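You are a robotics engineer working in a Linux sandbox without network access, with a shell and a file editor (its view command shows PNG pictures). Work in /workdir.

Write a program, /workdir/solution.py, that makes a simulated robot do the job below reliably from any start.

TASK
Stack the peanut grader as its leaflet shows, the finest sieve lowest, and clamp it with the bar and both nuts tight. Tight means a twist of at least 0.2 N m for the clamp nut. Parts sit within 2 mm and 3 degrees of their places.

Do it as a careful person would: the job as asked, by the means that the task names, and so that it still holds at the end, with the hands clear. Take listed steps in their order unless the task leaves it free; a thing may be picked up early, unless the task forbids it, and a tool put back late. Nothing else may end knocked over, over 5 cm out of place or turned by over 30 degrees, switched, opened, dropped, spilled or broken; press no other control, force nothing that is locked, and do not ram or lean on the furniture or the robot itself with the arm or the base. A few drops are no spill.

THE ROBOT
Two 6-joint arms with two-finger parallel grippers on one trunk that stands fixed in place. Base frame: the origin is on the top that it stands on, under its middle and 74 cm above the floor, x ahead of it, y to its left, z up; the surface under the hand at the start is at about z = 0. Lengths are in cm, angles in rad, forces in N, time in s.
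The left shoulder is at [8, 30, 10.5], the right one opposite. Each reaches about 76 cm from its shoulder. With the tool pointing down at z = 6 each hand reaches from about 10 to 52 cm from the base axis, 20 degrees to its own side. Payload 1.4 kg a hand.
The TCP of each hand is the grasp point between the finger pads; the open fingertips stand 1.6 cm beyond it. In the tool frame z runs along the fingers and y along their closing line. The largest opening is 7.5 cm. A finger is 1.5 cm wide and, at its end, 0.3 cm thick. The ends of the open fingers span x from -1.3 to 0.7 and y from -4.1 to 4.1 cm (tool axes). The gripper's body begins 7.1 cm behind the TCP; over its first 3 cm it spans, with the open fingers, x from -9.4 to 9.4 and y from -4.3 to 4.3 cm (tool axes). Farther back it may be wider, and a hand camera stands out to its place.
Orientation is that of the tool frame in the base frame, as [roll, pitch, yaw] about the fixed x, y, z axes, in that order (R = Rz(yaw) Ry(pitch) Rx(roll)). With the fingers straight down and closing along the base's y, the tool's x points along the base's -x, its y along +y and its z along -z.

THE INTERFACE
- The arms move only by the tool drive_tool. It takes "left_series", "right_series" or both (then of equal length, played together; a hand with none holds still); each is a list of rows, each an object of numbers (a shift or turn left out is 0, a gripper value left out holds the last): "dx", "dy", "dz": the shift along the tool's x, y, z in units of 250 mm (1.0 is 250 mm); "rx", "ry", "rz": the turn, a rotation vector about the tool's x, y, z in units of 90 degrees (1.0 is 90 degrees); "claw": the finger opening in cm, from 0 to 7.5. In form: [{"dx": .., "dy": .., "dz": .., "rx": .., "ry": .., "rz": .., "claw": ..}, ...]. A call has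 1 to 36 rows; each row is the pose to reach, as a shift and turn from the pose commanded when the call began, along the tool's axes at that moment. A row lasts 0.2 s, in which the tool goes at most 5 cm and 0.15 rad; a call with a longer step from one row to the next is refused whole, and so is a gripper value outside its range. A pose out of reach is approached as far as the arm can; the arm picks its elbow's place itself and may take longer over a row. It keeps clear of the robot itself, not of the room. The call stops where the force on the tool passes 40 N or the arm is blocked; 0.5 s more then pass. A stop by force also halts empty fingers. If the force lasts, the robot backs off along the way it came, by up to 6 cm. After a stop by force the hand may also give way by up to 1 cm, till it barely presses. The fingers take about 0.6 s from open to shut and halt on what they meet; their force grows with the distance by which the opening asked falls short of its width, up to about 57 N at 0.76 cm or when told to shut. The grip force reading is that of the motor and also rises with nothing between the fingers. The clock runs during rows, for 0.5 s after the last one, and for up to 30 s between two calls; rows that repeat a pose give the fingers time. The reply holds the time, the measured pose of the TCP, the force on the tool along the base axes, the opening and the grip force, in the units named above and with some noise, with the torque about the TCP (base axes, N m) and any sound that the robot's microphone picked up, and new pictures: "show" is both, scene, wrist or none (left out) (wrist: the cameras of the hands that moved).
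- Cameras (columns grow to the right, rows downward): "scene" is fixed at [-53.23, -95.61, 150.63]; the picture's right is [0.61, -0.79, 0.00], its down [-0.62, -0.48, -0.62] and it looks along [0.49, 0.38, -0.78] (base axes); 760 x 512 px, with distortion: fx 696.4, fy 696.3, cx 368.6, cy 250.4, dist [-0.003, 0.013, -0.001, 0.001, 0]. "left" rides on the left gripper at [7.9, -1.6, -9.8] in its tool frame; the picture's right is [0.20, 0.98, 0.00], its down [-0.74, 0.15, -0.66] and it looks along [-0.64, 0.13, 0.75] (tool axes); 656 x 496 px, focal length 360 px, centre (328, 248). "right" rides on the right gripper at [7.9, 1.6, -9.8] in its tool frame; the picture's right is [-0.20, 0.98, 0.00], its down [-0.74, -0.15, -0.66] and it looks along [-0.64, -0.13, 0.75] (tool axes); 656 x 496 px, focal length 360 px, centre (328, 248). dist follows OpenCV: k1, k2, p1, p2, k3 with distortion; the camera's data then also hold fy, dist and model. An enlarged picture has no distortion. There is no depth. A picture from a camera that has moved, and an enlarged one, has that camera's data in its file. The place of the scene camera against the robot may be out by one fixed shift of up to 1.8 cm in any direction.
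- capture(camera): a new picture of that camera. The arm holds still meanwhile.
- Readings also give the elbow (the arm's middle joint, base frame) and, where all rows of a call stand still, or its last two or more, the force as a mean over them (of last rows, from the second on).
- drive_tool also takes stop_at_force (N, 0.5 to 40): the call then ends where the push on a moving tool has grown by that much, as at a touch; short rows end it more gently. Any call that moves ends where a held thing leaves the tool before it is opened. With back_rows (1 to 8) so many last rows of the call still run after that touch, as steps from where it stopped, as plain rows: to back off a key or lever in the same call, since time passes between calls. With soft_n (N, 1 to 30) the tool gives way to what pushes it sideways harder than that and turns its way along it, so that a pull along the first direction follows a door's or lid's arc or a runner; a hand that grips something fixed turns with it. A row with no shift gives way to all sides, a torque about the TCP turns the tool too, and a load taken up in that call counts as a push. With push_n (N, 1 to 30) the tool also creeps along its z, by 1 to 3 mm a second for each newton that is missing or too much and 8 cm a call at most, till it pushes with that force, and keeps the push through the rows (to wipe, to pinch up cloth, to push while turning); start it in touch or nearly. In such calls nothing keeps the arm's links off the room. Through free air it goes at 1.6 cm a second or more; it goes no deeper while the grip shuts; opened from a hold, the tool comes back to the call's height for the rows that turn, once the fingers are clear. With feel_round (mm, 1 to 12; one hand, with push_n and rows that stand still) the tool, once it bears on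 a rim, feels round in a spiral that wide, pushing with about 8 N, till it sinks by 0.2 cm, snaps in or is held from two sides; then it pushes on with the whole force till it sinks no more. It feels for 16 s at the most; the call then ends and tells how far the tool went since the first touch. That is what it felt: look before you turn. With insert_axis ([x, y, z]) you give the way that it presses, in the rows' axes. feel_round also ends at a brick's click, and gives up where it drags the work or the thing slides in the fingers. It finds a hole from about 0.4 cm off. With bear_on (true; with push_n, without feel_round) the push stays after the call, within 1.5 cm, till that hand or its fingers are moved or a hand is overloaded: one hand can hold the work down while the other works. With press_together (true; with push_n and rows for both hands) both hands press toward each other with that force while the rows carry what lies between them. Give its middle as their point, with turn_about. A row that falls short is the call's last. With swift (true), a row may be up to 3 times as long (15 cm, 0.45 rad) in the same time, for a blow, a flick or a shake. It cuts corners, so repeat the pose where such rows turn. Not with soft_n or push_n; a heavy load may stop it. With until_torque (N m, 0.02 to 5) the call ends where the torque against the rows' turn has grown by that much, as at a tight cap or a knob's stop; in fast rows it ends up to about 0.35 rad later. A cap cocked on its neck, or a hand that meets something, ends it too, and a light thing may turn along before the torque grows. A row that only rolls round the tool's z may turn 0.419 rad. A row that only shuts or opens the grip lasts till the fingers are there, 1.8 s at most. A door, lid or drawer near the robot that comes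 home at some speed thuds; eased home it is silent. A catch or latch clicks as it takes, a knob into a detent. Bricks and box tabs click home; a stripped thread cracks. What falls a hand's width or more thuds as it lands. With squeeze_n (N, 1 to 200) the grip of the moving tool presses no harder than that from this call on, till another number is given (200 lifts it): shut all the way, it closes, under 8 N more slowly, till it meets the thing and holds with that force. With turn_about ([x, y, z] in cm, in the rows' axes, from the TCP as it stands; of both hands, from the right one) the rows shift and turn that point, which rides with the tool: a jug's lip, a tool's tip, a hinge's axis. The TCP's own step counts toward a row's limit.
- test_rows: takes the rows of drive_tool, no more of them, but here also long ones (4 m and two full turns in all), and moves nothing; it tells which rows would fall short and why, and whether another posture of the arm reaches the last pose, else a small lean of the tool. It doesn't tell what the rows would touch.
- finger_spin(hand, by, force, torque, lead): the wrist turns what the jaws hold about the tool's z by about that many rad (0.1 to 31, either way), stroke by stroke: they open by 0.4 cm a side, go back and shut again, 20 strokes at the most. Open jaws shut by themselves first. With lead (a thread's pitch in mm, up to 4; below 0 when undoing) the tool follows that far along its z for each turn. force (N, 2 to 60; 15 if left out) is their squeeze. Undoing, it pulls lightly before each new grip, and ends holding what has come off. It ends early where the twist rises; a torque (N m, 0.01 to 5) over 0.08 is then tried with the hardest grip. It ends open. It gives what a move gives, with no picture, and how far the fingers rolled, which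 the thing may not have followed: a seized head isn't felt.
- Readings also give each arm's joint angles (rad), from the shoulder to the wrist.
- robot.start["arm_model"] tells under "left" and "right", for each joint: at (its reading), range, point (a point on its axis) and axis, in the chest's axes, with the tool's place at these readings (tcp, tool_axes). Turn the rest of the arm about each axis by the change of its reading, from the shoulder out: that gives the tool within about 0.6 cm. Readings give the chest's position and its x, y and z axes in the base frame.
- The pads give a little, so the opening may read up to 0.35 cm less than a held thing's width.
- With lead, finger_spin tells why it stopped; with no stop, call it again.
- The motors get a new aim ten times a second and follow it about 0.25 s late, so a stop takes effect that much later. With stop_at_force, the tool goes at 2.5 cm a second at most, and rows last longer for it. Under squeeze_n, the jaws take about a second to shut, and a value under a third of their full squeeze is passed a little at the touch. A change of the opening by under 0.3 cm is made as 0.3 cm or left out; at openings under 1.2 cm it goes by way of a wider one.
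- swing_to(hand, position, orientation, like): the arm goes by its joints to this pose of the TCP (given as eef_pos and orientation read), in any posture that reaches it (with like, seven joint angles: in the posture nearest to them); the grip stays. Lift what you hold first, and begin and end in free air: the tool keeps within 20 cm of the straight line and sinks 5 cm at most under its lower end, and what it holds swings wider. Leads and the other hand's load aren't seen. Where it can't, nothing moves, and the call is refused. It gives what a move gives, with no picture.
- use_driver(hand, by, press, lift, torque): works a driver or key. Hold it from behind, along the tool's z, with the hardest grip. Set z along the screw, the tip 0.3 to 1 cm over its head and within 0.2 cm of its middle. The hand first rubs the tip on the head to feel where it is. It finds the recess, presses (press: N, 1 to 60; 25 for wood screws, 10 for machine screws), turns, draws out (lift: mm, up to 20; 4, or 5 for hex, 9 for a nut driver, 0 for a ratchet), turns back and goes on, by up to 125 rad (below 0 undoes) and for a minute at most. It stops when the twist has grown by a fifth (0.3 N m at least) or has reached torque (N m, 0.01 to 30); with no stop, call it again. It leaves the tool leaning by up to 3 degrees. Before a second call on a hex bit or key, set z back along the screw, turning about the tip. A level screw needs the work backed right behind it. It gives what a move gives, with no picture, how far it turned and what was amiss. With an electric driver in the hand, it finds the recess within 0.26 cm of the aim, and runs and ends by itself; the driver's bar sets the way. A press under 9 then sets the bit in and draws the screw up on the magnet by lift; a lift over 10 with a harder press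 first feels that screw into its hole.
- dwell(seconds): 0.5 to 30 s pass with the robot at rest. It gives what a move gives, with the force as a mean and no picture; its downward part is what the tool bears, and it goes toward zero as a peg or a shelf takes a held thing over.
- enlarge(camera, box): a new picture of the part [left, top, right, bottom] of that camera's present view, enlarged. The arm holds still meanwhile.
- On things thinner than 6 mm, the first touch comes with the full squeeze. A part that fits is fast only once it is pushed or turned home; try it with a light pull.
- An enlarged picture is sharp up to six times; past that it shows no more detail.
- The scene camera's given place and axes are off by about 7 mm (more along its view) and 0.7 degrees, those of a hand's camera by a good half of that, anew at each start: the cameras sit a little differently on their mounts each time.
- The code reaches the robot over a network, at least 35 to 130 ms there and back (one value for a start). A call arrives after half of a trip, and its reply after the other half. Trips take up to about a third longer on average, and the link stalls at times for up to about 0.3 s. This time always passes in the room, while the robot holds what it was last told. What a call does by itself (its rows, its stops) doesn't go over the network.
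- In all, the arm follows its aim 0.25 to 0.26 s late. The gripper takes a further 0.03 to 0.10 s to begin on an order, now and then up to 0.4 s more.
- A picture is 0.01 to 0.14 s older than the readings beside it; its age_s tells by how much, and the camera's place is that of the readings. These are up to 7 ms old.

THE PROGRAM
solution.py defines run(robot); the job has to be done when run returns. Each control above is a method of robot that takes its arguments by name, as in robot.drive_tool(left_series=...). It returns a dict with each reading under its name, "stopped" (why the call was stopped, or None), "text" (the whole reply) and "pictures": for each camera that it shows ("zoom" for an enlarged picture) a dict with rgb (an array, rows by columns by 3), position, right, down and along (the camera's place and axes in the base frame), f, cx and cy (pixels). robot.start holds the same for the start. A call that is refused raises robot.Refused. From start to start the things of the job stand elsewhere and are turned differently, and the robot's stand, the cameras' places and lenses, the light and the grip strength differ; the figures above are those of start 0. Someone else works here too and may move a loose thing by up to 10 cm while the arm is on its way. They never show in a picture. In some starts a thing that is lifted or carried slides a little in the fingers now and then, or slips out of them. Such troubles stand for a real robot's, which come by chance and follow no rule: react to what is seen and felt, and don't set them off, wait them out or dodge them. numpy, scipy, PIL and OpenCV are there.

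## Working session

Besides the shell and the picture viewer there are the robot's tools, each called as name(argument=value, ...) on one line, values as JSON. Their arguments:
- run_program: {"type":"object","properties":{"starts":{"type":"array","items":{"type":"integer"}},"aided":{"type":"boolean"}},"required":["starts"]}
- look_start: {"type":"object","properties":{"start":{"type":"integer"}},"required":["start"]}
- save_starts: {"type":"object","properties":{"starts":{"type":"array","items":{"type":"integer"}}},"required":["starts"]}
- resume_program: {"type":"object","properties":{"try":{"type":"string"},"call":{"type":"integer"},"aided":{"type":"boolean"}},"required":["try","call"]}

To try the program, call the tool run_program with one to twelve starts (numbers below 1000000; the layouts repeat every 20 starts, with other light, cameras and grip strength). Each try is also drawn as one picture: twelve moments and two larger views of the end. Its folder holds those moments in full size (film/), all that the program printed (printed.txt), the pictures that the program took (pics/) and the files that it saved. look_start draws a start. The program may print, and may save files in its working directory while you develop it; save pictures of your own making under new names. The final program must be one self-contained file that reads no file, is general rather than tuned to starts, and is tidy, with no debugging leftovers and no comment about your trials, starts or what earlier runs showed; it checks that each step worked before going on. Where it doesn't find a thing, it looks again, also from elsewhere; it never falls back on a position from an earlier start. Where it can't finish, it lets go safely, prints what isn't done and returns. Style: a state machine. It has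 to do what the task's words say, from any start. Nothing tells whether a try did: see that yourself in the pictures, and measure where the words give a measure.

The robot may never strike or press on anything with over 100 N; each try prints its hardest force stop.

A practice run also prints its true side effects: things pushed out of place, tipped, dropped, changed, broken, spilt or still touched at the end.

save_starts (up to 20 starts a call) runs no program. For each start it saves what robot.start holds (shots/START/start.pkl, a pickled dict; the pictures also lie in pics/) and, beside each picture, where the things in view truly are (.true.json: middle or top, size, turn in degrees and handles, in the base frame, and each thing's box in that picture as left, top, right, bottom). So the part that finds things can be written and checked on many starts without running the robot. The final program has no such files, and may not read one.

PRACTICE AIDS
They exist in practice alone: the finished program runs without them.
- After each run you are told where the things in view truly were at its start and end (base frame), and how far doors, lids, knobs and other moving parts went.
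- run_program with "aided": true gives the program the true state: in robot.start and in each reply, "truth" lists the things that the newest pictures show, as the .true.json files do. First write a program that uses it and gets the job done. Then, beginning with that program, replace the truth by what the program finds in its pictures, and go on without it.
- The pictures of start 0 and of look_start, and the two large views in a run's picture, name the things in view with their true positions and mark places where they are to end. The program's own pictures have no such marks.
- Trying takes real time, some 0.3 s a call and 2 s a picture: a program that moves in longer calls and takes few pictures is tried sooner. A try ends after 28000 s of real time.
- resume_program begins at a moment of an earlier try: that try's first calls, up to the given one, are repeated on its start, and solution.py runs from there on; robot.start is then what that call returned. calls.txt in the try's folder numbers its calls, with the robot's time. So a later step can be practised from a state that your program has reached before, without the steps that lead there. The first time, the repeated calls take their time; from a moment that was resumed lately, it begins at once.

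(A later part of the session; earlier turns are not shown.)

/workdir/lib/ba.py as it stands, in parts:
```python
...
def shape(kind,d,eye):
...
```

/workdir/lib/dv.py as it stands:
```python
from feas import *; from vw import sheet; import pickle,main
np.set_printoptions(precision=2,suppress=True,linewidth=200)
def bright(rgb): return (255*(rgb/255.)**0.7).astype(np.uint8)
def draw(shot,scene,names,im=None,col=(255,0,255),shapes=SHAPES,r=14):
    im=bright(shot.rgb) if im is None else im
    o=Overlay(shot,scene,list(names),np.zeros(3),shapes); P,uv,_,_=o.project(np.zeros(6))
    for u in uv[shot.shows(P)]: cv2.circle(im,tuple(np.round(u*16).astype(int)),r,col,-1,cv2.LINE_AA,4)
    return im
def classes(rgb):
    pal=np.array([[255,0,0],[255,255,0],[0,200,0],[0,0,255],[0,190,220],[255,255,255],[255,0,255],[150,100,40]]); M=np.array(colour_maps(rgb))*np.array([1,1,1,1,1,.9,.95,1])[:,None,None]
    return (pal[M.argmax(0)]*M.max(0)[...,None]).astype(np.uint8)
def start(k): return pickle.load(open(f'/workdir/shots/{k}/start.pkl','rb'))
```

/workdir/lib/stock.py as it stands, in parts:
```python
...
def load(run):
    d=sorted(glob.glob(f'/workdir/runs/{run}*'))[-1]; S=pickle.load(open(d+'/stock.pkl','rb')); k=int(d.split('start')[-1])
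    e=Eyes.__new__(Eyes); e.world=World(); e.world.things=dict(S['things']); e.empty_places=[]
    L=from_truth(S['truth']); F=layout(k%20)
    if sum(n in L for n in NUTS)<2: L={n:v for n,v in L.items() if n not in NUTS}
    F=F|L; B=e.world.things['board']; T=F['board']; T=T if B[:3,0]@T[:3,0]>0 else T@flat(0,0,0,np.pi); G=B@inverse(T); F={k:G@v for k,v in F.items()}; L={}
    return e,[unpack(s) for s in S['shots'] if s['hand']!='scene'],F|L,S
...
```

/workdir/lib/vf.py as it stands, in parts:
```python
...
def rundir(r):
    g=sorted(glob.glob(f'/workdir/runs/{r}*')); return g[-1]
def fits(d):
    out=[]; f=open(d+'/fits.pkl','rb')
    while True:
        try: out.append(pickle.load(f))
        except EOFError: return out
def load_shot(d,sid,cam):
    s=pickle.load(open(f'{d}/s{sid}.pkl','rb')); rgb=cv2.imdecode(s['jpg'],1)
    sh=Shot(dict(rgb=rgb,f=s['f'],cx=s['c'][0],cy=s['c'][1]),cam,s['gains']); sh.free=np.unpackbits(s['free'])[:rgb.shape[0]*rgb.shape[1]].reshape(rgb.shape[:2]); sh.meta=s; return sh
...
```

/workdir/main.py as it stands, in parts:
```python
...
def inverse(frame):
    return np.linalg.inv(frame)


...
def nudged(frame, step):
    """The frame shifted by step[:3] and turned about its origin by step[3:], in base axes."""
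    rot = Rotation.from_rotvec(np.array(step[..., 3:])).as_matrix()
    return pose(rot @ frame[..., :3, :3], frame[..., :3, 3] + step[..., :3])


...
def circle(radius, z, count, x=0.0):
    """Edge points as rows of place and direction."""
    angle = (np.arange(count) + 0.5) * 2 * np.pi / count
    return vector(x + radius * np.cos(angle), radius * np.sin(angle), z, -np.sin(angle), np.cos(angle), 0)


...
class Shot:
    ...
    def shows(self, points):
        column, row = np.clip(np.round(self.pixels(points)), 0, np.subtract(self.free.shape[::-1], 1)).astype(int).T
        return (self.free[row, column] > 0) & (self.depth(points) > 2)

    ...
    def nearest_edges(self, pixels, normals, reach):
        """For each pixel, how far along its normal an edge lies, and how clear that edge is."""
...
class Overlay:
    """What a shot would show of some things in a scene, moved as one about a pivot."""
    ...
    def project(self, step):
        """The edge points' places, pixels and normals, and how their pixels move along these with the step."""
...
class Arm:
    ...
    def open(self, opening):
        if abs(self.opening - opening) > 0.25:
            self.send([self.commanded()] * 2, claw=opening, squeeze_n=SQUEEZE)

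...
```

```bash
cd /workdir; cat src/50_vision.py
```

```text
# ---------------------------------------------------------------------------------------------------
# Vision: shapes are laid over pictures, scored by their edges and colours, and fitted

DIRECTIONS = 8
GRADIENT_STEP = np.float32(1e-4)
COLOURS = ("red", "yellow", "green", "blue", "slate", "steel", "black", "wood")


def ramp(value, zero, one):
    return np.clip((value - zero) / (one - zero), 0, 1)


def white_balance(rgb):
    """Gains that make the pale parts of a picture grey."""
    pixels = rgb.reshape(-1, 3).astype(np.float32) + 1
    pale = pixels[(pixels.min(1) > 0.76 * pixels.max(1)) & (pixels.max(1) > 90) & (pixels.max(1) < 250)]
    if len(pale) < 2000:
        return np.ones(3, np.float32)
    return np.median(pale.mean(1, keepdims=True) / pale, axis=0)


def colour_maps(rgb):
    """How well each pixel matches each of COLOURS, from 0 to 1."""
    hue, saturation, value = cv2.split(cv2.cvtColor(cv2.GaussianBlur(rgb.astype(np.float32) / 255, (0, 0), 1.0),
                                                    cv2.COLOR_RGB2HSV))

    def near(middle, width):
        return ramp(np.abs(wrap(hue - middle, 360)), width + 8, width)

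    lit = ramp(value, 0.06, 0.12)
    yellow = near(50, 11) * ramp(saturation + 0.02 * (hue - 42), 0.72, 0.86) * lit
    surround = cv2.resize(cv2.blur(cv2.dilate(value[::4, ::4], np.ones((15, 15))), (9, 9)), value.shape[::-1])
    dark = ramp(value / np.maximum(surround, 0.35), 0.42, 0.28)
    return [near(0, 11) * ramp(saturation, 0.45, 0.6) * lit, yellow,
            near(112, 32) * ramp(saturation, 0.33, 0.47) * lit, near(222, 18) * ramp(saturation, 0.25, 0.55) * lit,
            near(205, 40) * ramp(saturation, 0.03, 0.12) * ramp(saturation, 0.62, 0.5) * ramp(value, 0.8, 0.65) * lit,
            ramp(saturation, 0.36, 0.22) * (1 - dark), dark * ramp(saturation * value, 0.14, 0.07),
            near(35, 12) * ramp(saturation, 0.22, 0.34) * (1 - yellow) * lit]


def camera_pose(picture):
    left, _, right = np.linalg.svd(np.column_stack([picture["right"], picture["down"], picture["along"]]))
    return pose(left @ right, picture["position"])


class Shot:
    """A picture with its camera's pose; parts that the robot covers can be blanked."""

    def __init__(self, picture, camera, gains):
        self.rgb, self.focal, self.camera, self.gains = picture["rgb"], picture["f"], camera, gains
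        self.centre = np.array([picture["cx"], picture["cy"]]) - 0.5
        smooth = cv2.GaussianBlur(np.log(self.rgb.astype(np.float32) + 20), (0, 0), 0.9)
        self.gradient = [(cv2.Scharr(smooth, -1, dx, 1 - dx) / 32 / GRADIENT_STEP).astype(np.int16) for dx in (1, 0)]
        self.free = np.pad(np.ones(np.subtract(self.rgb.shape[:2], 6), np.uint8), 3)
        self.pyramid = []
        self.arm = self.joints = None

    def pixels(self, points):
        local = apply(inverse(self.camera), points)
        return self.centre + self.focal * local[..., :2] / np.maximum(local[..., 2:], 0.5)

    def depth(self, points):
        return (points - self.camera[:3, 3]) @ self.camera[:3, 2]

    def shows(self, points):
        column, row = np.clip(np.round(self.pixels(points)), 0, np.subtract(self.free.shape[::-1], 1)).astype(int).T
        return (self.free[row, column] > 0) & (self.depth(points) > 2)

    def blank_hull(self, points, border):
        hull = cv2.convexHull(self.pixels(points).astype(np.int32))
        cv2.fillConvexPoly(self.free, hull, 0)
        cv2.polylines(self.free, [hull], True, 0, 2 * border)

    def blank_balls(self, balls):
        for ball, pixel, depth in zip(balls, self.pixels(balls[:, :3]), self.depth(balls[:, :3])):
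            if depth > 2 * ball[3]:
                cv2.circle(self.free, pixel.astype(int).tolist(), int(self.focal * ball[3] / depth), 0, -1)

    def maps(self, level):
        """Evidence for each edge direction and colour, at the picture's size halved level times."""
        if not self.pyramid:
            gradient = [part * GRADIENT_STEP for part in self.gradient]
            edges = [edge_strength(*gradient, np.cos(angle), np.sin(angle))[0]
                     for angle in np.linspace(0, np.pi, DIRECTIONS, endpoint=False, dtype=np.float32)]
            edges = [(edge / (edge + 0.04) * self.free).astype(np.float32) for edge in edges]
            colours, free = colour_maps(self.rgb * self.gains), self.free.astype(np.float32)
            for _ in range(6):
                edges = [cv2.dilate(edge, np.ones((3, 3))) for edge in edges]
                soft = np.array([cv2.GaussianBlur(edge, (0, 0), 1.0) for edge in edges])
                layers = np.concatenate([soft - 0.5 * soft.mean(0) - 0.15, np.array(colours) - 0.5]) * free
                self.pyramid.append(np.pad((100 * layers).astype(np.int8), ((0, 0), (1, 1), (1, 1))))
                edges = [edge[::2, ::2] for edge in edges]
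                colours, free = [cv2.pyrDown(colour.astype(np.float32)) for colour in colours], cv2.pyrDown(free)
        return self.pyramid[min(level, 5)], 2 ** min(level, 5)

    def nearest_edges(self, pixels, normals, reach):
        """For each pixel, how far along its normal an edge lies, and how clear that edge is."""
        shifts = np.arange(-reach - 1, reach + 1.01, 0.5)
        where = (pixels[:, None] + normals[:, None] * shifts[:, None]).astype(np.float32)
        gradient = [cv2.remap(part, where, None, cv2.INTER_LINEAR) * GRADIENT_STEP for part in self.gradient]
        strength, across = edge_strength(*gradient, normals[:, None, :1], normals[:, None, 1:])
        peaks = np.zeros_like(strength)
        peaks[:, 2:-2] = strength[:, 2:-2] * (across[:, 2:-2] >= across[:, 3:-1]) * (across[:, 2:-2] > across[:, 1:-3])
        clear = peaks / (peaks + 0.03) * (peaks > 0.008)
        rows, best = np.arange(len(pixels)), np.maximum((clear * np.exp(-(shifts / reach) ** 2)).argmax(1), 2)
        before, peak, after = (across[rows, best + step] for step in (-2, 0, 2))
        fine = np.clip(0.5 * (after - before) / np.maximum(2 * peak - before - after, 1e-6), -0.5, 0.5)
        return shifts[best] + fine, clear[rows, best]


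def edge_strength(dx, dy, cos, sin):
    across, along = (np.sqrt(np.einsum("...i,...i", part, part)) for part in (dx * cos + dy * sin, dx * sin - dy * cos))
    return np.maximum(across - 1.3 * along, 0), across


class Overlay:
    """What a shot would show of some things in a scene, moved as one about a pivot."""

    def __init__(self, shot, scene, names, pivot, shapes=SHAPES):
        self.shot, self.pivot = shot, pose(np.eye(3), pivot)
        eye = shot.camera[:3, 3]
        rows, layers, weights = [], [], []
        for name in names:
            shape, frame = shapes[name], scene[name]
            lines = shape.edges + [flanks(tube, apply(inverse(frame), eye), count) for tube, count in shape.outlines]
            for label, part in [("edge", np.vstack(lines))] + list(shape.spots.items()):
                rows.append(np.hstack([apply(frame, part[:, :3]), part[:, 3:] @ frame[:3, :3].T]))
                layer = -1 if label.endswith("edge") else DIRECTIONS + COLOURS.index(label.split()[-1])
                weight = (2.5 if layer < 0 else 1.0) * (-0.5 if label.startswith("not") else 1.0)
                layers.append(np.full(len(part), layer))
                weights.append(np.full(len(part), weight))
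        rows, layers, weights = np.vstack(rows), np.concatenate(layers), np.concatenate(weights)
        own = np.ones(len(rows), bool)
        for name in names:
            own &= ~hidden(shapes[name].solids, scene[name], rows[:, :3], eye)
        for layer, weight in set(zip(layers, weights)):
            group = (layers == layer) & (weights == weight)
            weights[group] /= max(1, (group & own).sum())
        self.edge_count = (own & (layers < 0) & (weights > 0)).sum()
        for name in set(scene) - set(names) - {"board"}:
            own &= ~hidden(shapes[name].solids, scene[name], rows[:, :3], eye)
        own &= shot.depth(rows[:, :3]) > 2
        self.points, self.tangents = rows[own, :3] - pivot, rows[own, 3:]
        self.layers, self.weights = layers[own], weights[own]
        self.is_edge = self.layers < 0
        normals = self.project(np.zeros(6))[2]
        self.layers[self.is_edge] = np.round(bearing(normals) * DIRECTIONS / np.pi) % DIRECTIONS
        self.is_edge &= self.weights > 0

    def project(self, step):
        """The edge points' places, pixels and normals, and how their pixels move along these with the step."""
        frame, shot = nudged(self.pivot, step), self.shot
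        points = apply(frame, self.points[self.is_edge])
        pixels = shot.pixels(points)
        normals = (shot.pixels(points + 0.01 * self.tangents[self.is_edge] @ frame[:3, :3].T) - pixels)[:, ::-1] * [1, -1]
        normals /= norm(normals)[:, None] + 1e-12
        rates = np.column_stack([normals * shot.focal, -((pixels - shot.centre) * normals).sum(1)])
        rates = rates @ shot.camera[:3, :3].T / np.maximum(shot.depth(points), 2)[:, None]
        return points, pixels, normals, np.hstack([rates, np.cross(points - frame[:3, 3], rates)])

    def evidence(self, steps, tolerance):
        """How much the picture speaks for each of the steps, allowing for so many pixels."""
        maps, scale = self.shot.maps(int(max(0, round(np.log2(tolerance / 2)))))
        lens = np.column_stack([np.eye(3)[:, :2] * self.shot.focal / scale, [*(self.shot.centre / scale + 1.5), 1]])
        matrices = (lens @ (inverse(self.shot.camera) @ nudged(self.pivot, steps))[:, :3]).astype(np.float32)
        homogeneous = np.vstack([self.points.T, np.ones(len(self.points))]).astype(np.float32)
        u, v, w = (matrices[:, row] @ homogeneous for row in range(3))
        w = np.maximum(w, 0.5)
        _, height, width = maps.shape
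        cells = np.clip(v / w, 0, height - 1).astype(np.int32) * width + np.clip(u / w, 0, width - 1).astype(np.int32)
        return maps.ravel()[cells + (self.layers * height * width).astype(np.int32)] @ (self.weights / 100).astype(np.float32)

    def polish(self, step, prior, reaches=(4, 3, 2, 2)):
        """Fit the edges from a nearby step; prior is the inverse covariance of steps about zero."""
        information, matched = prior, np.zeros(0)
        for reach in reaches:
            points, pixels, normals, rates = self.project(step)
            shown = self.shot.shows(points)
            if shown.sum() < 8:
                return Fit(step, np.linalg.inv(prior), -1.0, 0.0, 0.0)
            noise = np.hypot(0.6, 0.025 * self.shot.focal / self.shot.depth(points[shown]))
            gaps, clear = self.shot.nearest_edges(pixels[shown], normals[shown], max(reach, round(np.median(noise))))
            rates, change = rates[shown], np.zeros(6)
            for _ in range(3):
                misfit = (gaps - rates @ change) / noise
                weights = clear / noise ** 2 / (1 + (2 * misfit / reach) ** 2) * min(1, 40 / len(gaps))
                information = prior + rates.T @ (rates * weights[:, None])
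                change = np.linalg.solve(information, rates.T @ (weights * gaps) - prior @ step)
            step = offset(self.pivot, nudged(nudged(self.pivot, step), change))
            matched = np.minimum(1, 2 * clear) * (np.abs(misfit) < 1.5)
        seen = len(matched) / self.edge_count
        return Fit(step, np.linalg.inv(information), self.evidence(step[None], 2 * np.median(noise))[0], matched.mean(), seen)


@dataclass
class Fit:
    """A step of a shape, its covariance, the evidence for it, and the shares of edges matched and in view."""
    step: np.ndarray
    covariance: np.ndarray
    evidence: float
    matched: float
    seen: float
    frame: np.ndarray = None

    @property
    def merit(self):
        return self.evidence + 1.5 * self.matched * self.seen


def spread(shift, lift, tilt, yaw):
    return np.diag(np.square([shift, shift, lift, tilt * DEG, tilt * DEG, yaw * DEG]))


def locate(shot, scene, names, covariance, frame=None, shapes=SHAPES):
    """Find things near their places in the scene; covariance is that of the frame that they move with."""
    frame = scene[names[0]] if frame is None else frame
    overlay = Overlay(shot, scene, names, frame[:3, 3], shapes)
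    prior = np.linalg.inv(covariance)
    points, _, _, rates = overlay.project(np.zeros(6))
    inside = norm(shot.pixels(points) - shot.centre) < 1.3 * norm(shot.centre)
    if inside.sum() < 8:
        return Fit(np.zeros(6), covariance, -1.0, 0.0, 0.0, frame)
    metric = rates[inside].T @ rates[inside] / inside.sum()
    tolerance = 2.0
    while np.linalg.det(np.eye(6) + covariance @ metric / tolerance ** 2) > 60 ** 2:
        tolerance *= 2
    steps = 1.2 * RANDOM.normal(size=(2500, 6)) @ np.linalg.cholesky(covariance).T
    while tolerance >= 2:
        jitter = np.linalg.cholesky(np.linalg.inv(2 * prior + 2 * metric / tolerance ** 2)).T
        for scale in (1.0, 0.6):
            scores = overlay.evidence(steps, tolerance) - 0.004 * ((steps @ prior) * steps).sum(1)
            best = steps[np.argsort(-scores)[:60 if tolerance > 2 else 20]]
            steps = np.vstack([best, best[RANDOM.integers(len(best), size=700)] + scale * RANDOM.normal(size=(700, 6)) @ jitter])
        tolerance /= 2
    fit = max((overlay.polish(step, prior) for step in best[::4]),
              key=lambda each: each.merit - 0.004 * each.step @ prior @ each.step)
    found = nudged(frame, fit.step)
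    moved = scene | {name: found @ inverse(frame) @ scene[name] for name in names}
    last = Overlay(shot, moved, names, found[:3, 3], shapes)
    last.points = apply(pose(frame[:3, :3] @ found[:3, :3].T, np.zeros(3)), last.points)
    last.tangents, last.pivot = last.tangents @ found[:3, :3] @ frame[:3, :3].T, overlay.pivot
    fit = last.polish(fit.step, prior, (3, 2, 2))
    fit.frame = nudged(frame, fit.step)
    return fit


def attitudes(name, tumbled=False):
    """The orientations in which to look for a thing: upright, or also leaning, on its side and upside down."""
    if name == "board":
        return turn(2, np.arange(80, 101, 2.5) * DEG)
    if not SHAPES[name].round:
        yaws, rolls = grid(np.arange(-90, 90, 7.5) * DEG, [0, np.pi / 2] if tumbled else [0])
        return turn(2, yaws) @ turn(0, rolls)
    rings = ((0, 1), (18, 6), (45, 8), (90, 12), (160, 6), (180, 1)) if tumbled else ((0, 1),)
    return np.concatenate([turn(2, np.arange(count) * 2 * np.pi / count) @ turn(1, tilt * DEG) for tilt, count in rings])


def scan(shots, name, middle, half, z, count=4, tumbled=False, world=None):
    """The likeliest poses of a thing at height z within a rectangle, best first.

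    With a world, z counts from the board or the table, and only places that are open to the thing count.
    """
    shape = SHAPES[name]
    pace = min(1.0, 0.3 * shape.radius) * (2 if name == "board" else 1)
    cell = 14.0
    across = np.arange(pace / 2 - cell / 2, cell / 2, pace)
    steps = np.zeros((len(across) ** 2, 6))
    steps[:, :2] = np.column_stack(grid(across, across))
    hits = []
    counts = np.ceil(2 * np.asarray(half) / cell)
    for x, y in zip(*grid(*(centre + cell * (np.arange(n) - (n - 1) / 2) for centre, n in zip(middle, counts)))):
        place = np.array([x, y, z])
        views = [(shot, 1.0) for shot in shots]
        if world is not None:
            steps[:, 2] = BOARD_TOP * (edge_gap(world.things["board"], place + steps[:, :3]) > -0.4 * shape.radius)
            views = [(shot, clarity(shot, place + steps[:, :3])) for shot in shots]
            views = [(shot, weights) for shot, weights in views if weights.max() > 0.1]
        for rot in attitudes(name, tumbled) if views else ():
            sag = (shape.radius if shape.round else 0) * norm(rot[:2, 2]) + shape.height * max(0, -rot[2, 2])
            frame, scores = pose(rot, place + sag * UP), 0
            for shot, weights in views:
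                tolerance = max(2.0, 0.8 * pace * shot.focal / max(norm(place - shot.camera[:3, 3]), 12))
                scores += weights * Overlay(shot, {name: frame}, [name], place).evidence(steps, tolerance)
            frames = shifted(frame, steps[:, :3])
            scores *= (world is None or world.is_open(name, frames)) / (0.5 + sum(weights for _, weights in views))
            hits += [(scores[index], frames[index]) for index in np.argsort(-scores)[:3] if scores[index] > 0]
    poses = []
    for _, frame in sorted(hits, key=lambda hit: -hit[0])[:300]:
        if len(poses) < count and all(norm(offset(frame, kept) * [1, 1, 0, 7, 7, 7]) > 2.5 for kept in poses):
            poses.append(frame)
    return poses


def finger_shape(opening):
    """The outline of the two fingers, in the tool's frame."""
    corners = np.array([[0.68, -0.04, 1.31], [-0.58, -0.03, 1.22], [-4.66, 0.2, -3.31], [0.71, 0.26, 1.5],
                        [0.73, 0.76, -1.3], [0.69, 2.39, -5.11], [0.73, 0.34, -5.51]]) + [0, opening / 2, 0]
    lines = ((0, 1, 5), (1, 2, 20), (3, 4, 16), (4, 5, 20), (0, 6, 10))
    return Shape([], [segment(corners[a] * [1, side, 1], corners[b] * [1, side, 1], count)
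                      for side in (1, -1) for a, b, count in lines], [], {})


def gripper_hulls(opening):
    """Convex pieces that cover the gripper as its own camera sees it, in the tool's frame."""
    levels = ((1.6, -0.6, 0.3), (-1.3, -2.9, 0.78), (-5.4, -6.5, 2.65), (-6.5, -7.5, 2.75))
    hulls = [[(x, side * (opening / 2 + y), z) for z, far, thick in pair for x in (0.73, far) for y in (0, thick)]
             for side in (1, -1) for pair in zip(levels, levels[1:])]
    half = max(4.3, opening / 2 + 2.7)
    return [np.array(hull) for hull in hulls + [list(zip(*grid([0.75, -9.4], [-half, half], [-5.6, -7.5])))]]
```

```bash
cd /workdir; grep -n "fit.*stand\|fit.*posts\|TROUBLE\|sight" runs/032_start13/log.txt | sed -n '/sight \[105/,+45p' | cut -c1-170; cat src/20_shapes.py
```

```text
552:    sight [105] [ -1.1  -11.25  -2.34] [ 0.16 -0.45 -0.02] load [ 1.72 -4.82  2.61] F [1.2, -0.2, -4.2] TRUE [-0.22 11.73  6.35] tilt 0
556:        fit 521 s45 stand+ ev 0.44 m 0.32 seen 0.27 step [0.4  0.19 0.06] [-0.19  0.21  0.42]
557:        fit 522 s45 stand+ ev 0.43 m 0.44 seen 0.24 step [ 0.27 -0.85  0.05] [1.54 2.19 4.42]
558:        fit 523 s45 stand+ ev 0.45 m 0.42 seen 0.26 step [ 0.11  0.07 -0.01] [ 0.81  0.8  -0.43]
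559:        fit 524 s45 stand+ ev 0.24 m 0.22 seen 0.25 step [-0.21  0.9   0.65] [0.13 0.12 1.54]
560:        fit 525 s45 stand+ ev 0.21 m 0.20 seen 0.25 step [-0.03  0.04  0.3 ] [-0.67 -0.42 -0.01]
561:        fit 526 s45 stand+ ev 0.18 m 0.29 seen 0.13 step [ 0.82 -0.65  0.54] [-0.94 -1.36 -0.88]
562:        fit 527 s45 stand+ ev 0.19 m 0.32 seen 0.12 step [ 0.28 -0.18  0.04] [-0.81 -1.27  0.07]
563:        fit 528 s45 stand+ ev 0.12 m 0.18 seen 0.21 step [ 0.16 -0.02 -0.15] [ 0.52  0.46 -5.14]
564:        fit 529 s45 stand+ ev 0.13 m 0.18 seen 0.21 step [0.11 0.   0.14] [-0.53 -0.54  1.39]
565:        fit 530 s45 stand+ ev 0.15 m 0.22 seen 0.16 step [ 0.61 -0.78  0.33] [ 2.38 -0.41  5.47]
566:        fit 531 s45 stand+ ev 0.21 m 0.22 seen 0.18 step [ 0.6  -1.12 -0.45] [-1.   -0.04  0.82]
567:  TROUBLE the stand is out of sight
573:        fit 535 s47 stand+ ev 0.20 m 0.53 seen 0.21 step [ 0.07  0.34 -0.07] [ 0.18 -0.12 -1.04]
574:    sight [111] [ -0.85 -11.19  -2.07] [-0.42 -0.94 -1.1 ] load [ 1.75 -4.81  2.61] F [5.3, -2.0, 1.4] TRUE [-0.42 11.71  6.15] tilt 0
578:        fit 538 s48 stand+ ev 0.33 m 0.60 seen 0.29 step [-0.13 -0.32  0.2 ] [-0.43 -0.02  0.1 ]
579:    sight [113] [-0.18 -0.26 -1.19] [-1.11  0.01  0.28] load [ 1.75 -4.79  2.61] F [-5.8, 4.8, -3.1] TRUE [-0.15  0.59  5.45] tilt 0
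583:        fit 541 s49 stand+ ev 0.42 m 0.62 seen 0.29 step [-0.1  -0.29  0.29] [-0.3   0.26 -0.15]
584:    sight [119] [ 0.03 -0.19 -0.79] [-0.2  -0.03 -0.11] load [ 1.78 -4.8   2.57] F [-0.5, 0.2, -5.0] TRUE [-0.24  0.48  5.05] tilt 0
588:        fit 544 s50 stand+ ev 0.43 m 0.43 seen 0.29 step [0.1  0.08 0.06] [0.04 0.29 0.13]
589:        fit 545 s50 stand+ ev 0.54 m 0.40 seen 0.30 step [-0.52  0.21  0.02] [ 2.78  2.95 -1.75]
590:        fit 546 s50 stand+ ev 0.54 m 0.44 seen 0.30 step [-0.05  0.17  0.01] [1.13 0.02 0.29]
591:        fit 547 s50 stand+ ev 0.19 m 0.36 seen 0.12 step [-0.43  0.3   0.46] [0.25 0.1  4.32]
592:        fit 548 s50 stand+ ev 0.22 m 0.34 seen 0.12 step [ 0.14 -0.48 -0.27] [-0.57  0.02  2.27]
593:        fit 549 s50 stand+ ev 0.24 m 0.33 seen 0.14 step [0.56 0.44 0.41] [ 1.82  3.5  -7.45]
594:        fit 550 s50 stand+ ev 0.28 m 0.36 seen 0.17 step [-0.15  0.35 -0.48] [ 0.39  0.99 -1.98]
595:        fit 551 s50 stand+ ev 0.17 m 0.12 seen 0.26 step [-0.93  0.47  1.09] [-0.67 -0.16  4.71]
596:        fit 552 s50 stand+ ev 0.18 m 0.16 seen 0.26 step [-0.21 -0.36  1.07] [0.5  1.92 4.87]
597:        fit 553 s50 stand+ ev 0.24 m 0.43 seen 0.22 step [-0.1  -1.04 -0.31] [0.79 0.59 7.09]
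598:        fit 554 s50 stand+ ev 0.27 m 0.46 seen 0.21 step [ 0.04 -0.11  0.76] [-0.08  0.67  0.03]
599:  TROUBLE the stand is out of sight
609:        fit 562 s52 stand+ ev 0.24 m 0.56 seen 0.20 step [ 0.22  0.42 -0.09] [ 0.27 -0.07 -1.59]
610:    sight [128] [ -0.79 -11.17  -2.39] [ 0.35 -0.42 -1.27] load [ 1.74 -4.81  2.62] F [5.9, -1.8, 1.1] TRUE [-0.43 11.81  6.55] tilt 0
614:        fit 565 s53 stand+ ev 0.43 m 0.41 seen 0.30 step [ 0.12 -0.28  0.01] [-0.32  0.25 -1.26]
615:        fit 566 s53 stand+ ev 0.40 m 0.41 seen 0.30 step [-0.36  0.05  0.28] [ 1.7   1.09 -5.53]
616:        fit 567 s53 stand+ ev 0.47 m 0.40 seen 0.30 step [-0.01 -0.04 -0.37] [1.95 1.95 1.73]
617:        fit 568 s53 stand+ ev 0.21 m 0.27 seen 0.14 step [ 0.15 -0.37  0.47] [ 0.34  0.42 -2.96]
618:        fit 569 s53 stand+ ev 0.20 m 0.32 seen 0.14 step [ 0.47 -0.35 -0.3 ] [-0.03  0.36  0.11]
619:        fit 570 s53 stand+ ev 0.16 m 0.12 seen 0.22 step [ 0.39 -0.61  0.1 ] [-0.17 -1.33 -2.43]
620:        fit 571 s53 stand+ ev 0.19 m 0.18 seen 0.22 step [ 0.32  0.24 -0.51] [ 0.89  1.21 -4.14]
621:        fit 572 s53 stand+ ev 0.21 m 0.12 seen 0.19 step [0.2  1.34 0.78] [-1.18  0.39 -3.98]
622:        fit 573 s53 stand+ ev 0.25 m 0.09 seen 0.18 step [ 0.16 -0.02  0.06] [-0.54  0.62  1.22]
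623:        fit 574 s53 stand+ ev 0.21 m 0.34 seen 0.14 step [ 1.34 -2.25  0.43] [-0.32  0.14  9.67]
624:        fit 575 s53 stand+ ev 0.22 m 0.31 seen 0.13 step [-0.11  0.18  0.24] [0.79 0.15 0.1 ]
625:  TROUBLE the stand is out of sight
632:        fit 580 s55 stand+ ev 0.23 m 0.55 seen 0.20 step [ 0.08  0.12 -0.2 ] [0.35 0.15 0.1 ]
# ---------------------------------------------------------------------------------------------------
# The things. Each has its origin in the middle of its underside; stand and bar lie along their x.

BOARD_TOP, BOARD_HALF = 1.2, np.array([38.0, 17.0])
POST_X, POST_TOP, SHOULDER, PLATE_TOP, COLLAR = 7.0, 20.3, 18.0, 1.4, 0.5
RING_HEIGHT, SKIRT, WALL_MIDDLE = 3.4, 0.65, 4.85
LID_HEIGHT, BAR_HEIGHT, NUT_HEIGHT, NUT_RADIUS = 2.8, 1.2, 1.4, 1.4
STACK = ("pan", "blue", "green", "yellow", "red", "lid")
SIEVES = STACK[1:-1]
NUTS = ("first nut", "second nut")
PARTS = STACK + ("bar",) + NUTS


@dataclass
class Box:
    half_x: float
    half_y: float
    low: float
    high: float

    def distance(self, x, y, z):
        return outside(np.abs(x) - self.half_x, np.abs(y) - self.half_y, np.maximum(self.low - z, z - self.high))

    def blocks(self, points, rays, near, far):
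        for axis, half in enumerate((self.half_x, self.half_y)):
            near, far = clip_rays(points[:, axis], rays[:, axis], -half, half, near, far)
        return near < far


@dataclass
class Tube:
    inner: float
    outer: float
    low: float
    high: float
    x: float = 0.0

    def distance(self, x, y, z):
        radius = np.hypot(x - self.x, y)
        across = np.maximum(radius - self.outer, self.inner - radius) if self.inner else radius - self.outer
        return outside(across, np.maximum(self.low - z, z - self.high))

    def blocks(self, points, rays, near, far):
        start = points[:, :2] - [self.x, 0]
        a, b, c = (rays[:, :2] ** 2).sum(1), (start * rays[:, :2]).sum(1), (start ** 2).sum(1)
        root = np.sqrt(np.maximum(b * b - a * (c - (self.outer - GRAZE) ** 2), 0))
        near, far = np.maximum(near, (-b - root) / a), np.minimum(far, (-b + root) / a)
        widest = np.maximum(near * (a * near + 2 * b), far * (a * far + 2 * b)) + c
        return (near < far) & (widest > (self.inner + GRAZE) ** 2 * (self.inner > 0))


GRAZE = 0.04


def outside(*gaps):
    """The signed distance from a solid, given the gaps to it along its axes."""
    return np.sqrt(sum(np.maximum(gap, 0) ** 2 for gap in gaps)) + np.minimum(np.max(gaps, axis=0), 0)


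def clip_rays(start, rate, low, high, near, far):
    first, last = (low + GRAZE - start) / rate, (high - GRAZE - start) / rate
    return np.maximum(near, np.minimum(first, last)), np.minimum(far, np.maximum(first, last))


def circle(radius, z, count, x=0.0):
    """Edge points as rows of place and direction."""
    angle = (np.arange(count) + 0.5) * 2 * np.pi / count
    return vector(x + radius * np.cos(angle), radius * np.sin(angle), z, -np.sin(angle), np.cos(angle), 0)


def segment(start, end, count):
    start, way = np.array(start, float), np.subtract(end, start)
    places = start + (np.arange(count)[:, None] + 0.5) / count * way
    return np.hstack([places, np.tile(way / norm(way), (count, 1))])


def rectangle(half_x, half_y, z, count_x, count_y):
    return np.vstack([segment([-half_x, s * half_y, z], [half_x, s * half_y, z], count_x) for s in (1, -1)]
                     + [segment([s * half_x, -half_y, z], [s * half_x, half_y, z], count_y) for s in (1, -1)])


def flanks(tube, eye, count):
    """The two lines that bound a tube as the eye sees it."""
    toward = eye[:2] - [tube.x, 0]
    angles = bearing(toward) + np.array([1, -1]) * np.arccos(min(1, tube.outer / (norm(toward) + 1e-9)))
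    return np.vstack([segment([x, y, tube.low], [x, y, tube.high], count)
                      for x, y in zip(tube.x + tube.outer * np.cos(angles), tube.outer * np.sin(angles))])


@dataclass
class Shape:
    """Solids for collisions and occlusion, edges and coloured spots for vision, balls for carrying."""
    solids: list
    edges: list
    outlines: list
    spots: dict
    balls: np.ndarray = None
    height: float = 0.0
    radius: float = 0.0
    round: bool = True


def rim_balls(z, size):
    return np.column_stack([circle(5 - size, z, 28)[:, :3], np.full(28, size)])


def ring_shape(colour):
    wall = Tube(4.71, 5.0, SKIRT, RING_HEIGHT)
    faces = [circle(radius, z, 16) for radius in (4.69, 5.0) for z in (1.3, 2.7)]
    return Shape([wall, Tube(0, 4.6, 0, SKIRT)],
                 [circle(4.98, 3.38, 56), circle(4.72, 3.31, 56), circle(5.0, 0.68, 32), circle(4.6, 0.1, 48), circle(4.7, 1.0, 32)],
                 [(wall, 10)],
                 {colour: np.vstack(faces), "not " + colour: circle(5.9, 0, 20)},
                 np.vstack([rim_balls(z, 0.6) for z in (0.6, 2.8)]), RING_HEIGHT, 5.0)


def lid_shape():
    knob = Tube(0, 1.35, 1.0, LID_HEIGHT)
    return Shape([Tube(0, 5.0, SKIRT, 1.0), Tube(0, 4.6, 0, SKIRT), knob],
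                 [circle(5.0, 1.0, 64), circle(1.35, LID_HEIGHT, 24), circle(1.35, 1.0, 24)], [(knob, 6)],
                 {"steel": np.vstack([circle(2.8, 1.0, 12), circle(4.2, 1.0, 16)]), "not steel": circle(5.9, 0, 20),
                  "black": np.vstack([circle(0.7, LID_HEIGHT, 8), circle(1.35, 1.9, 12)])},
                 rim_balls(0.5, 0.5), LID_HEIGHT, 5.0)


def bar_shape():
    holes = [circle(0.5, BAR_HEIGHT, 16, x) for x in (POST_X, -POST_X)]
    beyond = [segment([9.6 * x, 1.2 * y, BAR_HEIGHT], [13 * x, 1.2 * y, BAR_HEIGHT], 4) for x in (1, -1) for y in (1, -1)]
    return Shape([Box(8.6, 1.2, 0, BAR_HEIGHT)],
                 [rectangle(8.6, 1.2, BAR_HEIGHT, 16, 7), rectangle(8.6, 1.2, 0, 12, 5)] + holes, [],
                 {"steel": rectangle(5.5, 0.6, BAR_HEIGHT, 10, 1), "not steel": rectangle(9.6, 2.2, 0, 10, 2),
                  "not edge": np.vstack(beyond)},
                 np.vstack([chain([-8, y, 0.6], [8, y, 0.6], 17, 0.6) for y in (0.6, -0.6)]), BAR_HEIGHT, 8.7, False)


def nut_shape():
    head = Tube(0.43, NUT_RADIUS, 0.4, NUT_HEIGHT)
    return Shape([head, Tube(0.43, 0.85, 0, 0.4)],
                 [circle(1.38, NUT_HEIGHT, 28), circle(1.38, 0.4, 28), circle(0.85, 0, 16), circle(0.42, NUT_HEIGHT - 0.03, 10)],
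                 [(head, 4)],
                 {"black": np.vstack([circle(0.9, NUT_HEIGHT, 10), circle(NUT_RADIUS, 0.9, 12), circle(1.1, 0.4, 10)]),
                  "not black": np.vstack([circle(2.2, 0, 12), circle(2.2, NUT_HEIGHT, 12)])},
                 np.column_stack([circle(0.7, 0.7, 6)[:, :3], np.full(6, 0.7)]), NUT_HEIGHT, NUT_RADIUS)


def stand_shape():
    posts = [Tube(0, 0.69, PLATE_TOP, SHOULDER, x) for x in (POST_X, -POST_X)]
    studs = [Tube(0, 0.39, SHOULDER, POST_TOP - 0.3, x) for x in (POST_X, -POST_X)]
    edges = [rectangle(9.46, 6.21, PLATE_TOP - GRAZE, 30, 20), rectangle(9.46, 6.21, 0, 15, 10)]
    edges += [circle(radius, z, 32) for radius in (4.74, 5.24) for z in (PLATE_TOP, PLATE_TOP + COLLAR)]
    edges += [circle(radius, z, 10, x) for x in (POST_X, -POST_X)
              for radius, z in ((0.69, SHOULDER), (0.69, PLATE_TOP), (0.3, POST_TOP))]
    slate = [rectangle(8.6, 5.5, PLATE_TOP, 8, 5), circle(3.0, PLATE_TOP, 10)]
    return Shape([Box(9.46, 6.21, 0, PLATE_TOP - GRAZE), Tube(4.74, 5.24, 1.0, PLATE_TOP + COLLAR)] + posts + studs,
                 edges, [(post, 24) for post in posts] + [(stud, 4) for stud in studs],
                 {"slate": np.vstack(slate), "not slate": rectangle(10.6, 7.3, 0, 9, 6)},
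                 None, POST_TOP, 11.4, False)


def posts_shape():
    """The stand without its plate, for pictures that show only its upper part."""
    stand = stand_shape()
    edges = [circle(radius, z, 16, x) for x in (POST_X, -POST_X) for radius, z in ((0.69, SHOULDER), (0.3, POST_TOP))]
    return replace(stand, edges=edges, outlines=[(tube, count + 6) for tube, count in stand.outlines], spots={})


def board_shape():
    return Shape([Box(*BOARD_HALF, 0, BOARD_TOP)],
                 [rectangle(*BOARD_HALF, BOARD_TOP, 70, 32), rectangle(*BOARD_HALF, 0, 35, 16)], [],
                 {"wood": rectangle(*BOARD_HALF - 1.5, BOARD_TOP, 30, 14), "not wood": rectangle(*BOARD_HALF + 1.5, 0, 30, 14)},
                 None, BOARD_TOP, 41.7, False)


SHAPES = {"board": board_shape(), "stand": stand_shape(), "posts": posts_shape(), "pan": ring_shape("steel"),
          "lid": lid_shape(), "bar": bar_shape(),
          **{name: ring_shape(name) for name in SIEVES}, **{name: nut_shape() for name in NUTS}}


def distance(solids, frame, points):
    x, y, z = np.moveaxis((points - frame[:3, 3]) @ frame[:3, :3], -1, 0)
    return np.min([solid.distance(x, y, z) for solid in solids], axis=0)


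def centre_of(name, frame):
    return apply(frame, SHAPES[name].height / 2 * UP)


def edge_gap(board, points):
    """How far inside the board's edge the points lie."""
    return (BOARD_HALF - np.abs(apply(inverse(board), points)[..., :2])).min(-1)


def hidden(solids, frame, points, eye):
    """Which points the solids hide from the eye."""
    back = inverse(frame)
    points = apply(back, points)
    rays = apply(back, eye) - points
    rays[np.abs(rays) < 1e-9] = 1e-9
    out = np.zeros(len(points), bool)
    for solid in solids:
        out |= solid.blocks(points, rays, *clip_rays(points[:, 2], rays[:, 2], solid.low, solid.high, 0, 1))
    return out
```

```bash
cd /workdir; python lib/vf.py 032_start13 521 538 544 565
```

```text
(no output)
```

View /workdir/view/a.png

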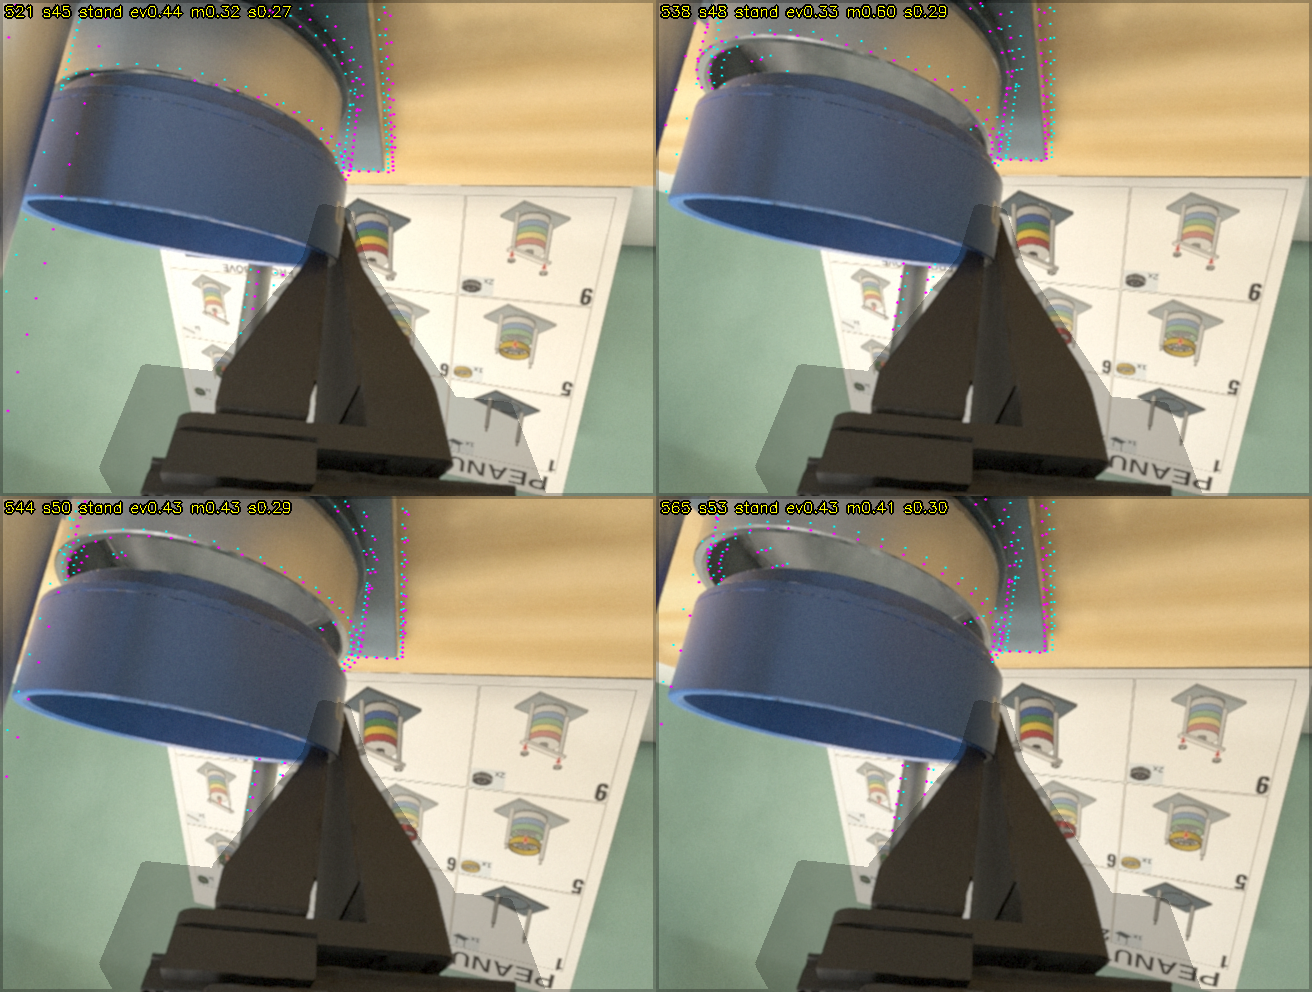

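```bash
cd /workdir; cat > /tmp/a.py <<'E'
import pickle,glob
for s in sorted(glob.glob('shots/*/start.pkl'),key=lambda x:int(x.split('/')[1])):
    p=pickle.load(open(s,'rb'))['pictures']
    print(s.split('/')[1],[(k,round(v['f']),v['cx'],v['cy'],v['rgb'].shape[:2],v.get('dist')) for k,v in p.items() if k=='left'])
E
python /tmp/a.py | head -24; cat lib/dv.py; cat > /tmp/b.py <<'E'
import sys; sys.path.insert(0,'/workdir/lib')
from vf import *
d=rundir(sys.argv[1]); F=fits(d); i=int(sys.argv[2]); sid,cam,scene,names,cov,frame,shapes,fit=F[i]; sh=load_shot(d,sid,cam)
fr=scene[names[0]] if frame is None else frame; mv=nudged(fr,fit.step)@inverse(fr); after=scene|{n:mv@scene[n] for n in names}
k=2; im=cv2.resize(bright(sh.rgb),None,fx=k,fy=k,interpolation=cv2.INTER_CUBIC)
o=Overlay(sh,after,names,np.zeros(3)); pts,uv,nr,_=o.project(np.zeros(6)); ok=sh.shows(pts)
g,c=sh.nearest_edges(uv[ok],nr[ok],3)
for (u,v),gg,cc in zip(uv[ok],g,c): cv2.circle(im,(int((u+.5)*k),int((v+.5)*k)),2,(0,255,0) if cc>.25 and abs(gg)<2 else (255,0,255),-1)
cv2.imwrite('/workdir/view/a.png',im[...,::-1]); print(names,np.sqrt(np.diag(cov)),fit.step)
E
cp /tmp/b.py lib/big.py; python lib/big.py 032_start13 544
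```

```text
0 [('left', 360, 328.0, 248.0, (496, 656), None)]
1 [('left', 360, 328.0, 248.0, (496, 656), None)]
2 [('left', 360, 328.0, 248.0, (496, 656), None)]
3 [('left', 360, 328.0, 248.0, (496, 656), None)]
4 [('left', 360, 328.0, 248.0, (496, 656), None)]
5 [('left', 360, 328.0, 248.0, (496, 656), None)]
6 [('left', 360, 328.0, 248.0, (496, 656), None)]
7 [('left', 360, 328.0, 248.0, (496, 656), None)]
8 [('left', 360, 328.0, 248.0, (496, 656), None)]
9 [('left', 360, 328.0, 248.0, (496, 656), None)]
10 [('left', 360, 328.0, 248.0, (496, 656), None)]
11 [('left', 360, 328.0, 248.0, (496, 656), None)]
12 [('left', 360, 328.0, 248.0, (496, 656), None)]
13 [('left', 360, 328.0, 248.0, (496, 656), None)]
14 [('left', 360, 328.0, 248.0, (496, 656), None)]
15 [('left', 360, 328.0, 248.0, (496, 656), None)]
16 [('left', 360, 328.0, 248.0, (496, 656), None)]
17 [('left', 360, 328.0, 248.0, (496, 656), None)]
18 [('left', 360, 328.0, 248.0, (496, 656), None)]
19 [('left', 360, 328.0, 248.0, (496, 656), None)]
from feas import *; from vw import sheet; import pickle,main
np.set_printoptions(precision=2,suppress=True,linewidth=200)
def bright(rgb): return (255*(rgb/255.)**0.7).astype(np.uint8)
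def draw(shot,scene,names,im=None,col=(255,0,255),shapes=SHAPES,r=14):
    im=bright(shot.rgb) if im is None else im
    o=Overlay(shot,scene,list(names),np.zeros(3),shapes); P,uv,_,_=o.project(np.zeros(6))
    for u in uv[shot.shows(P)]: cv2.circle(im,tuple(np.round(u*16).astype(int)),r,col,-1,cv2.LINE_AA,4)
    return im
def classes(rgb):
    pal=np.array([[255,0,0],[255,255,0],[0,200,0],[0,0,255],[0,190,220],[255,255,255],[255,0,255],[150,100,40]]); M=np.array(colour_maps(rgb))*np.array([1,1,1,1,1,.9,.95,1])[:,None,None]
    return (pal[M.argmax(0)]*M.max(0)[...,None]).astype(np.uint8)
def start(k): return pickle.load(open(f'/workdir/shots/{k}/start.pkl','rb'))
['stand', 'pan'] [0.26 0.26 0.27 0.01 0.01 0.01] [0.1  0.08 0.06 0.   0.01 0.  ]
```

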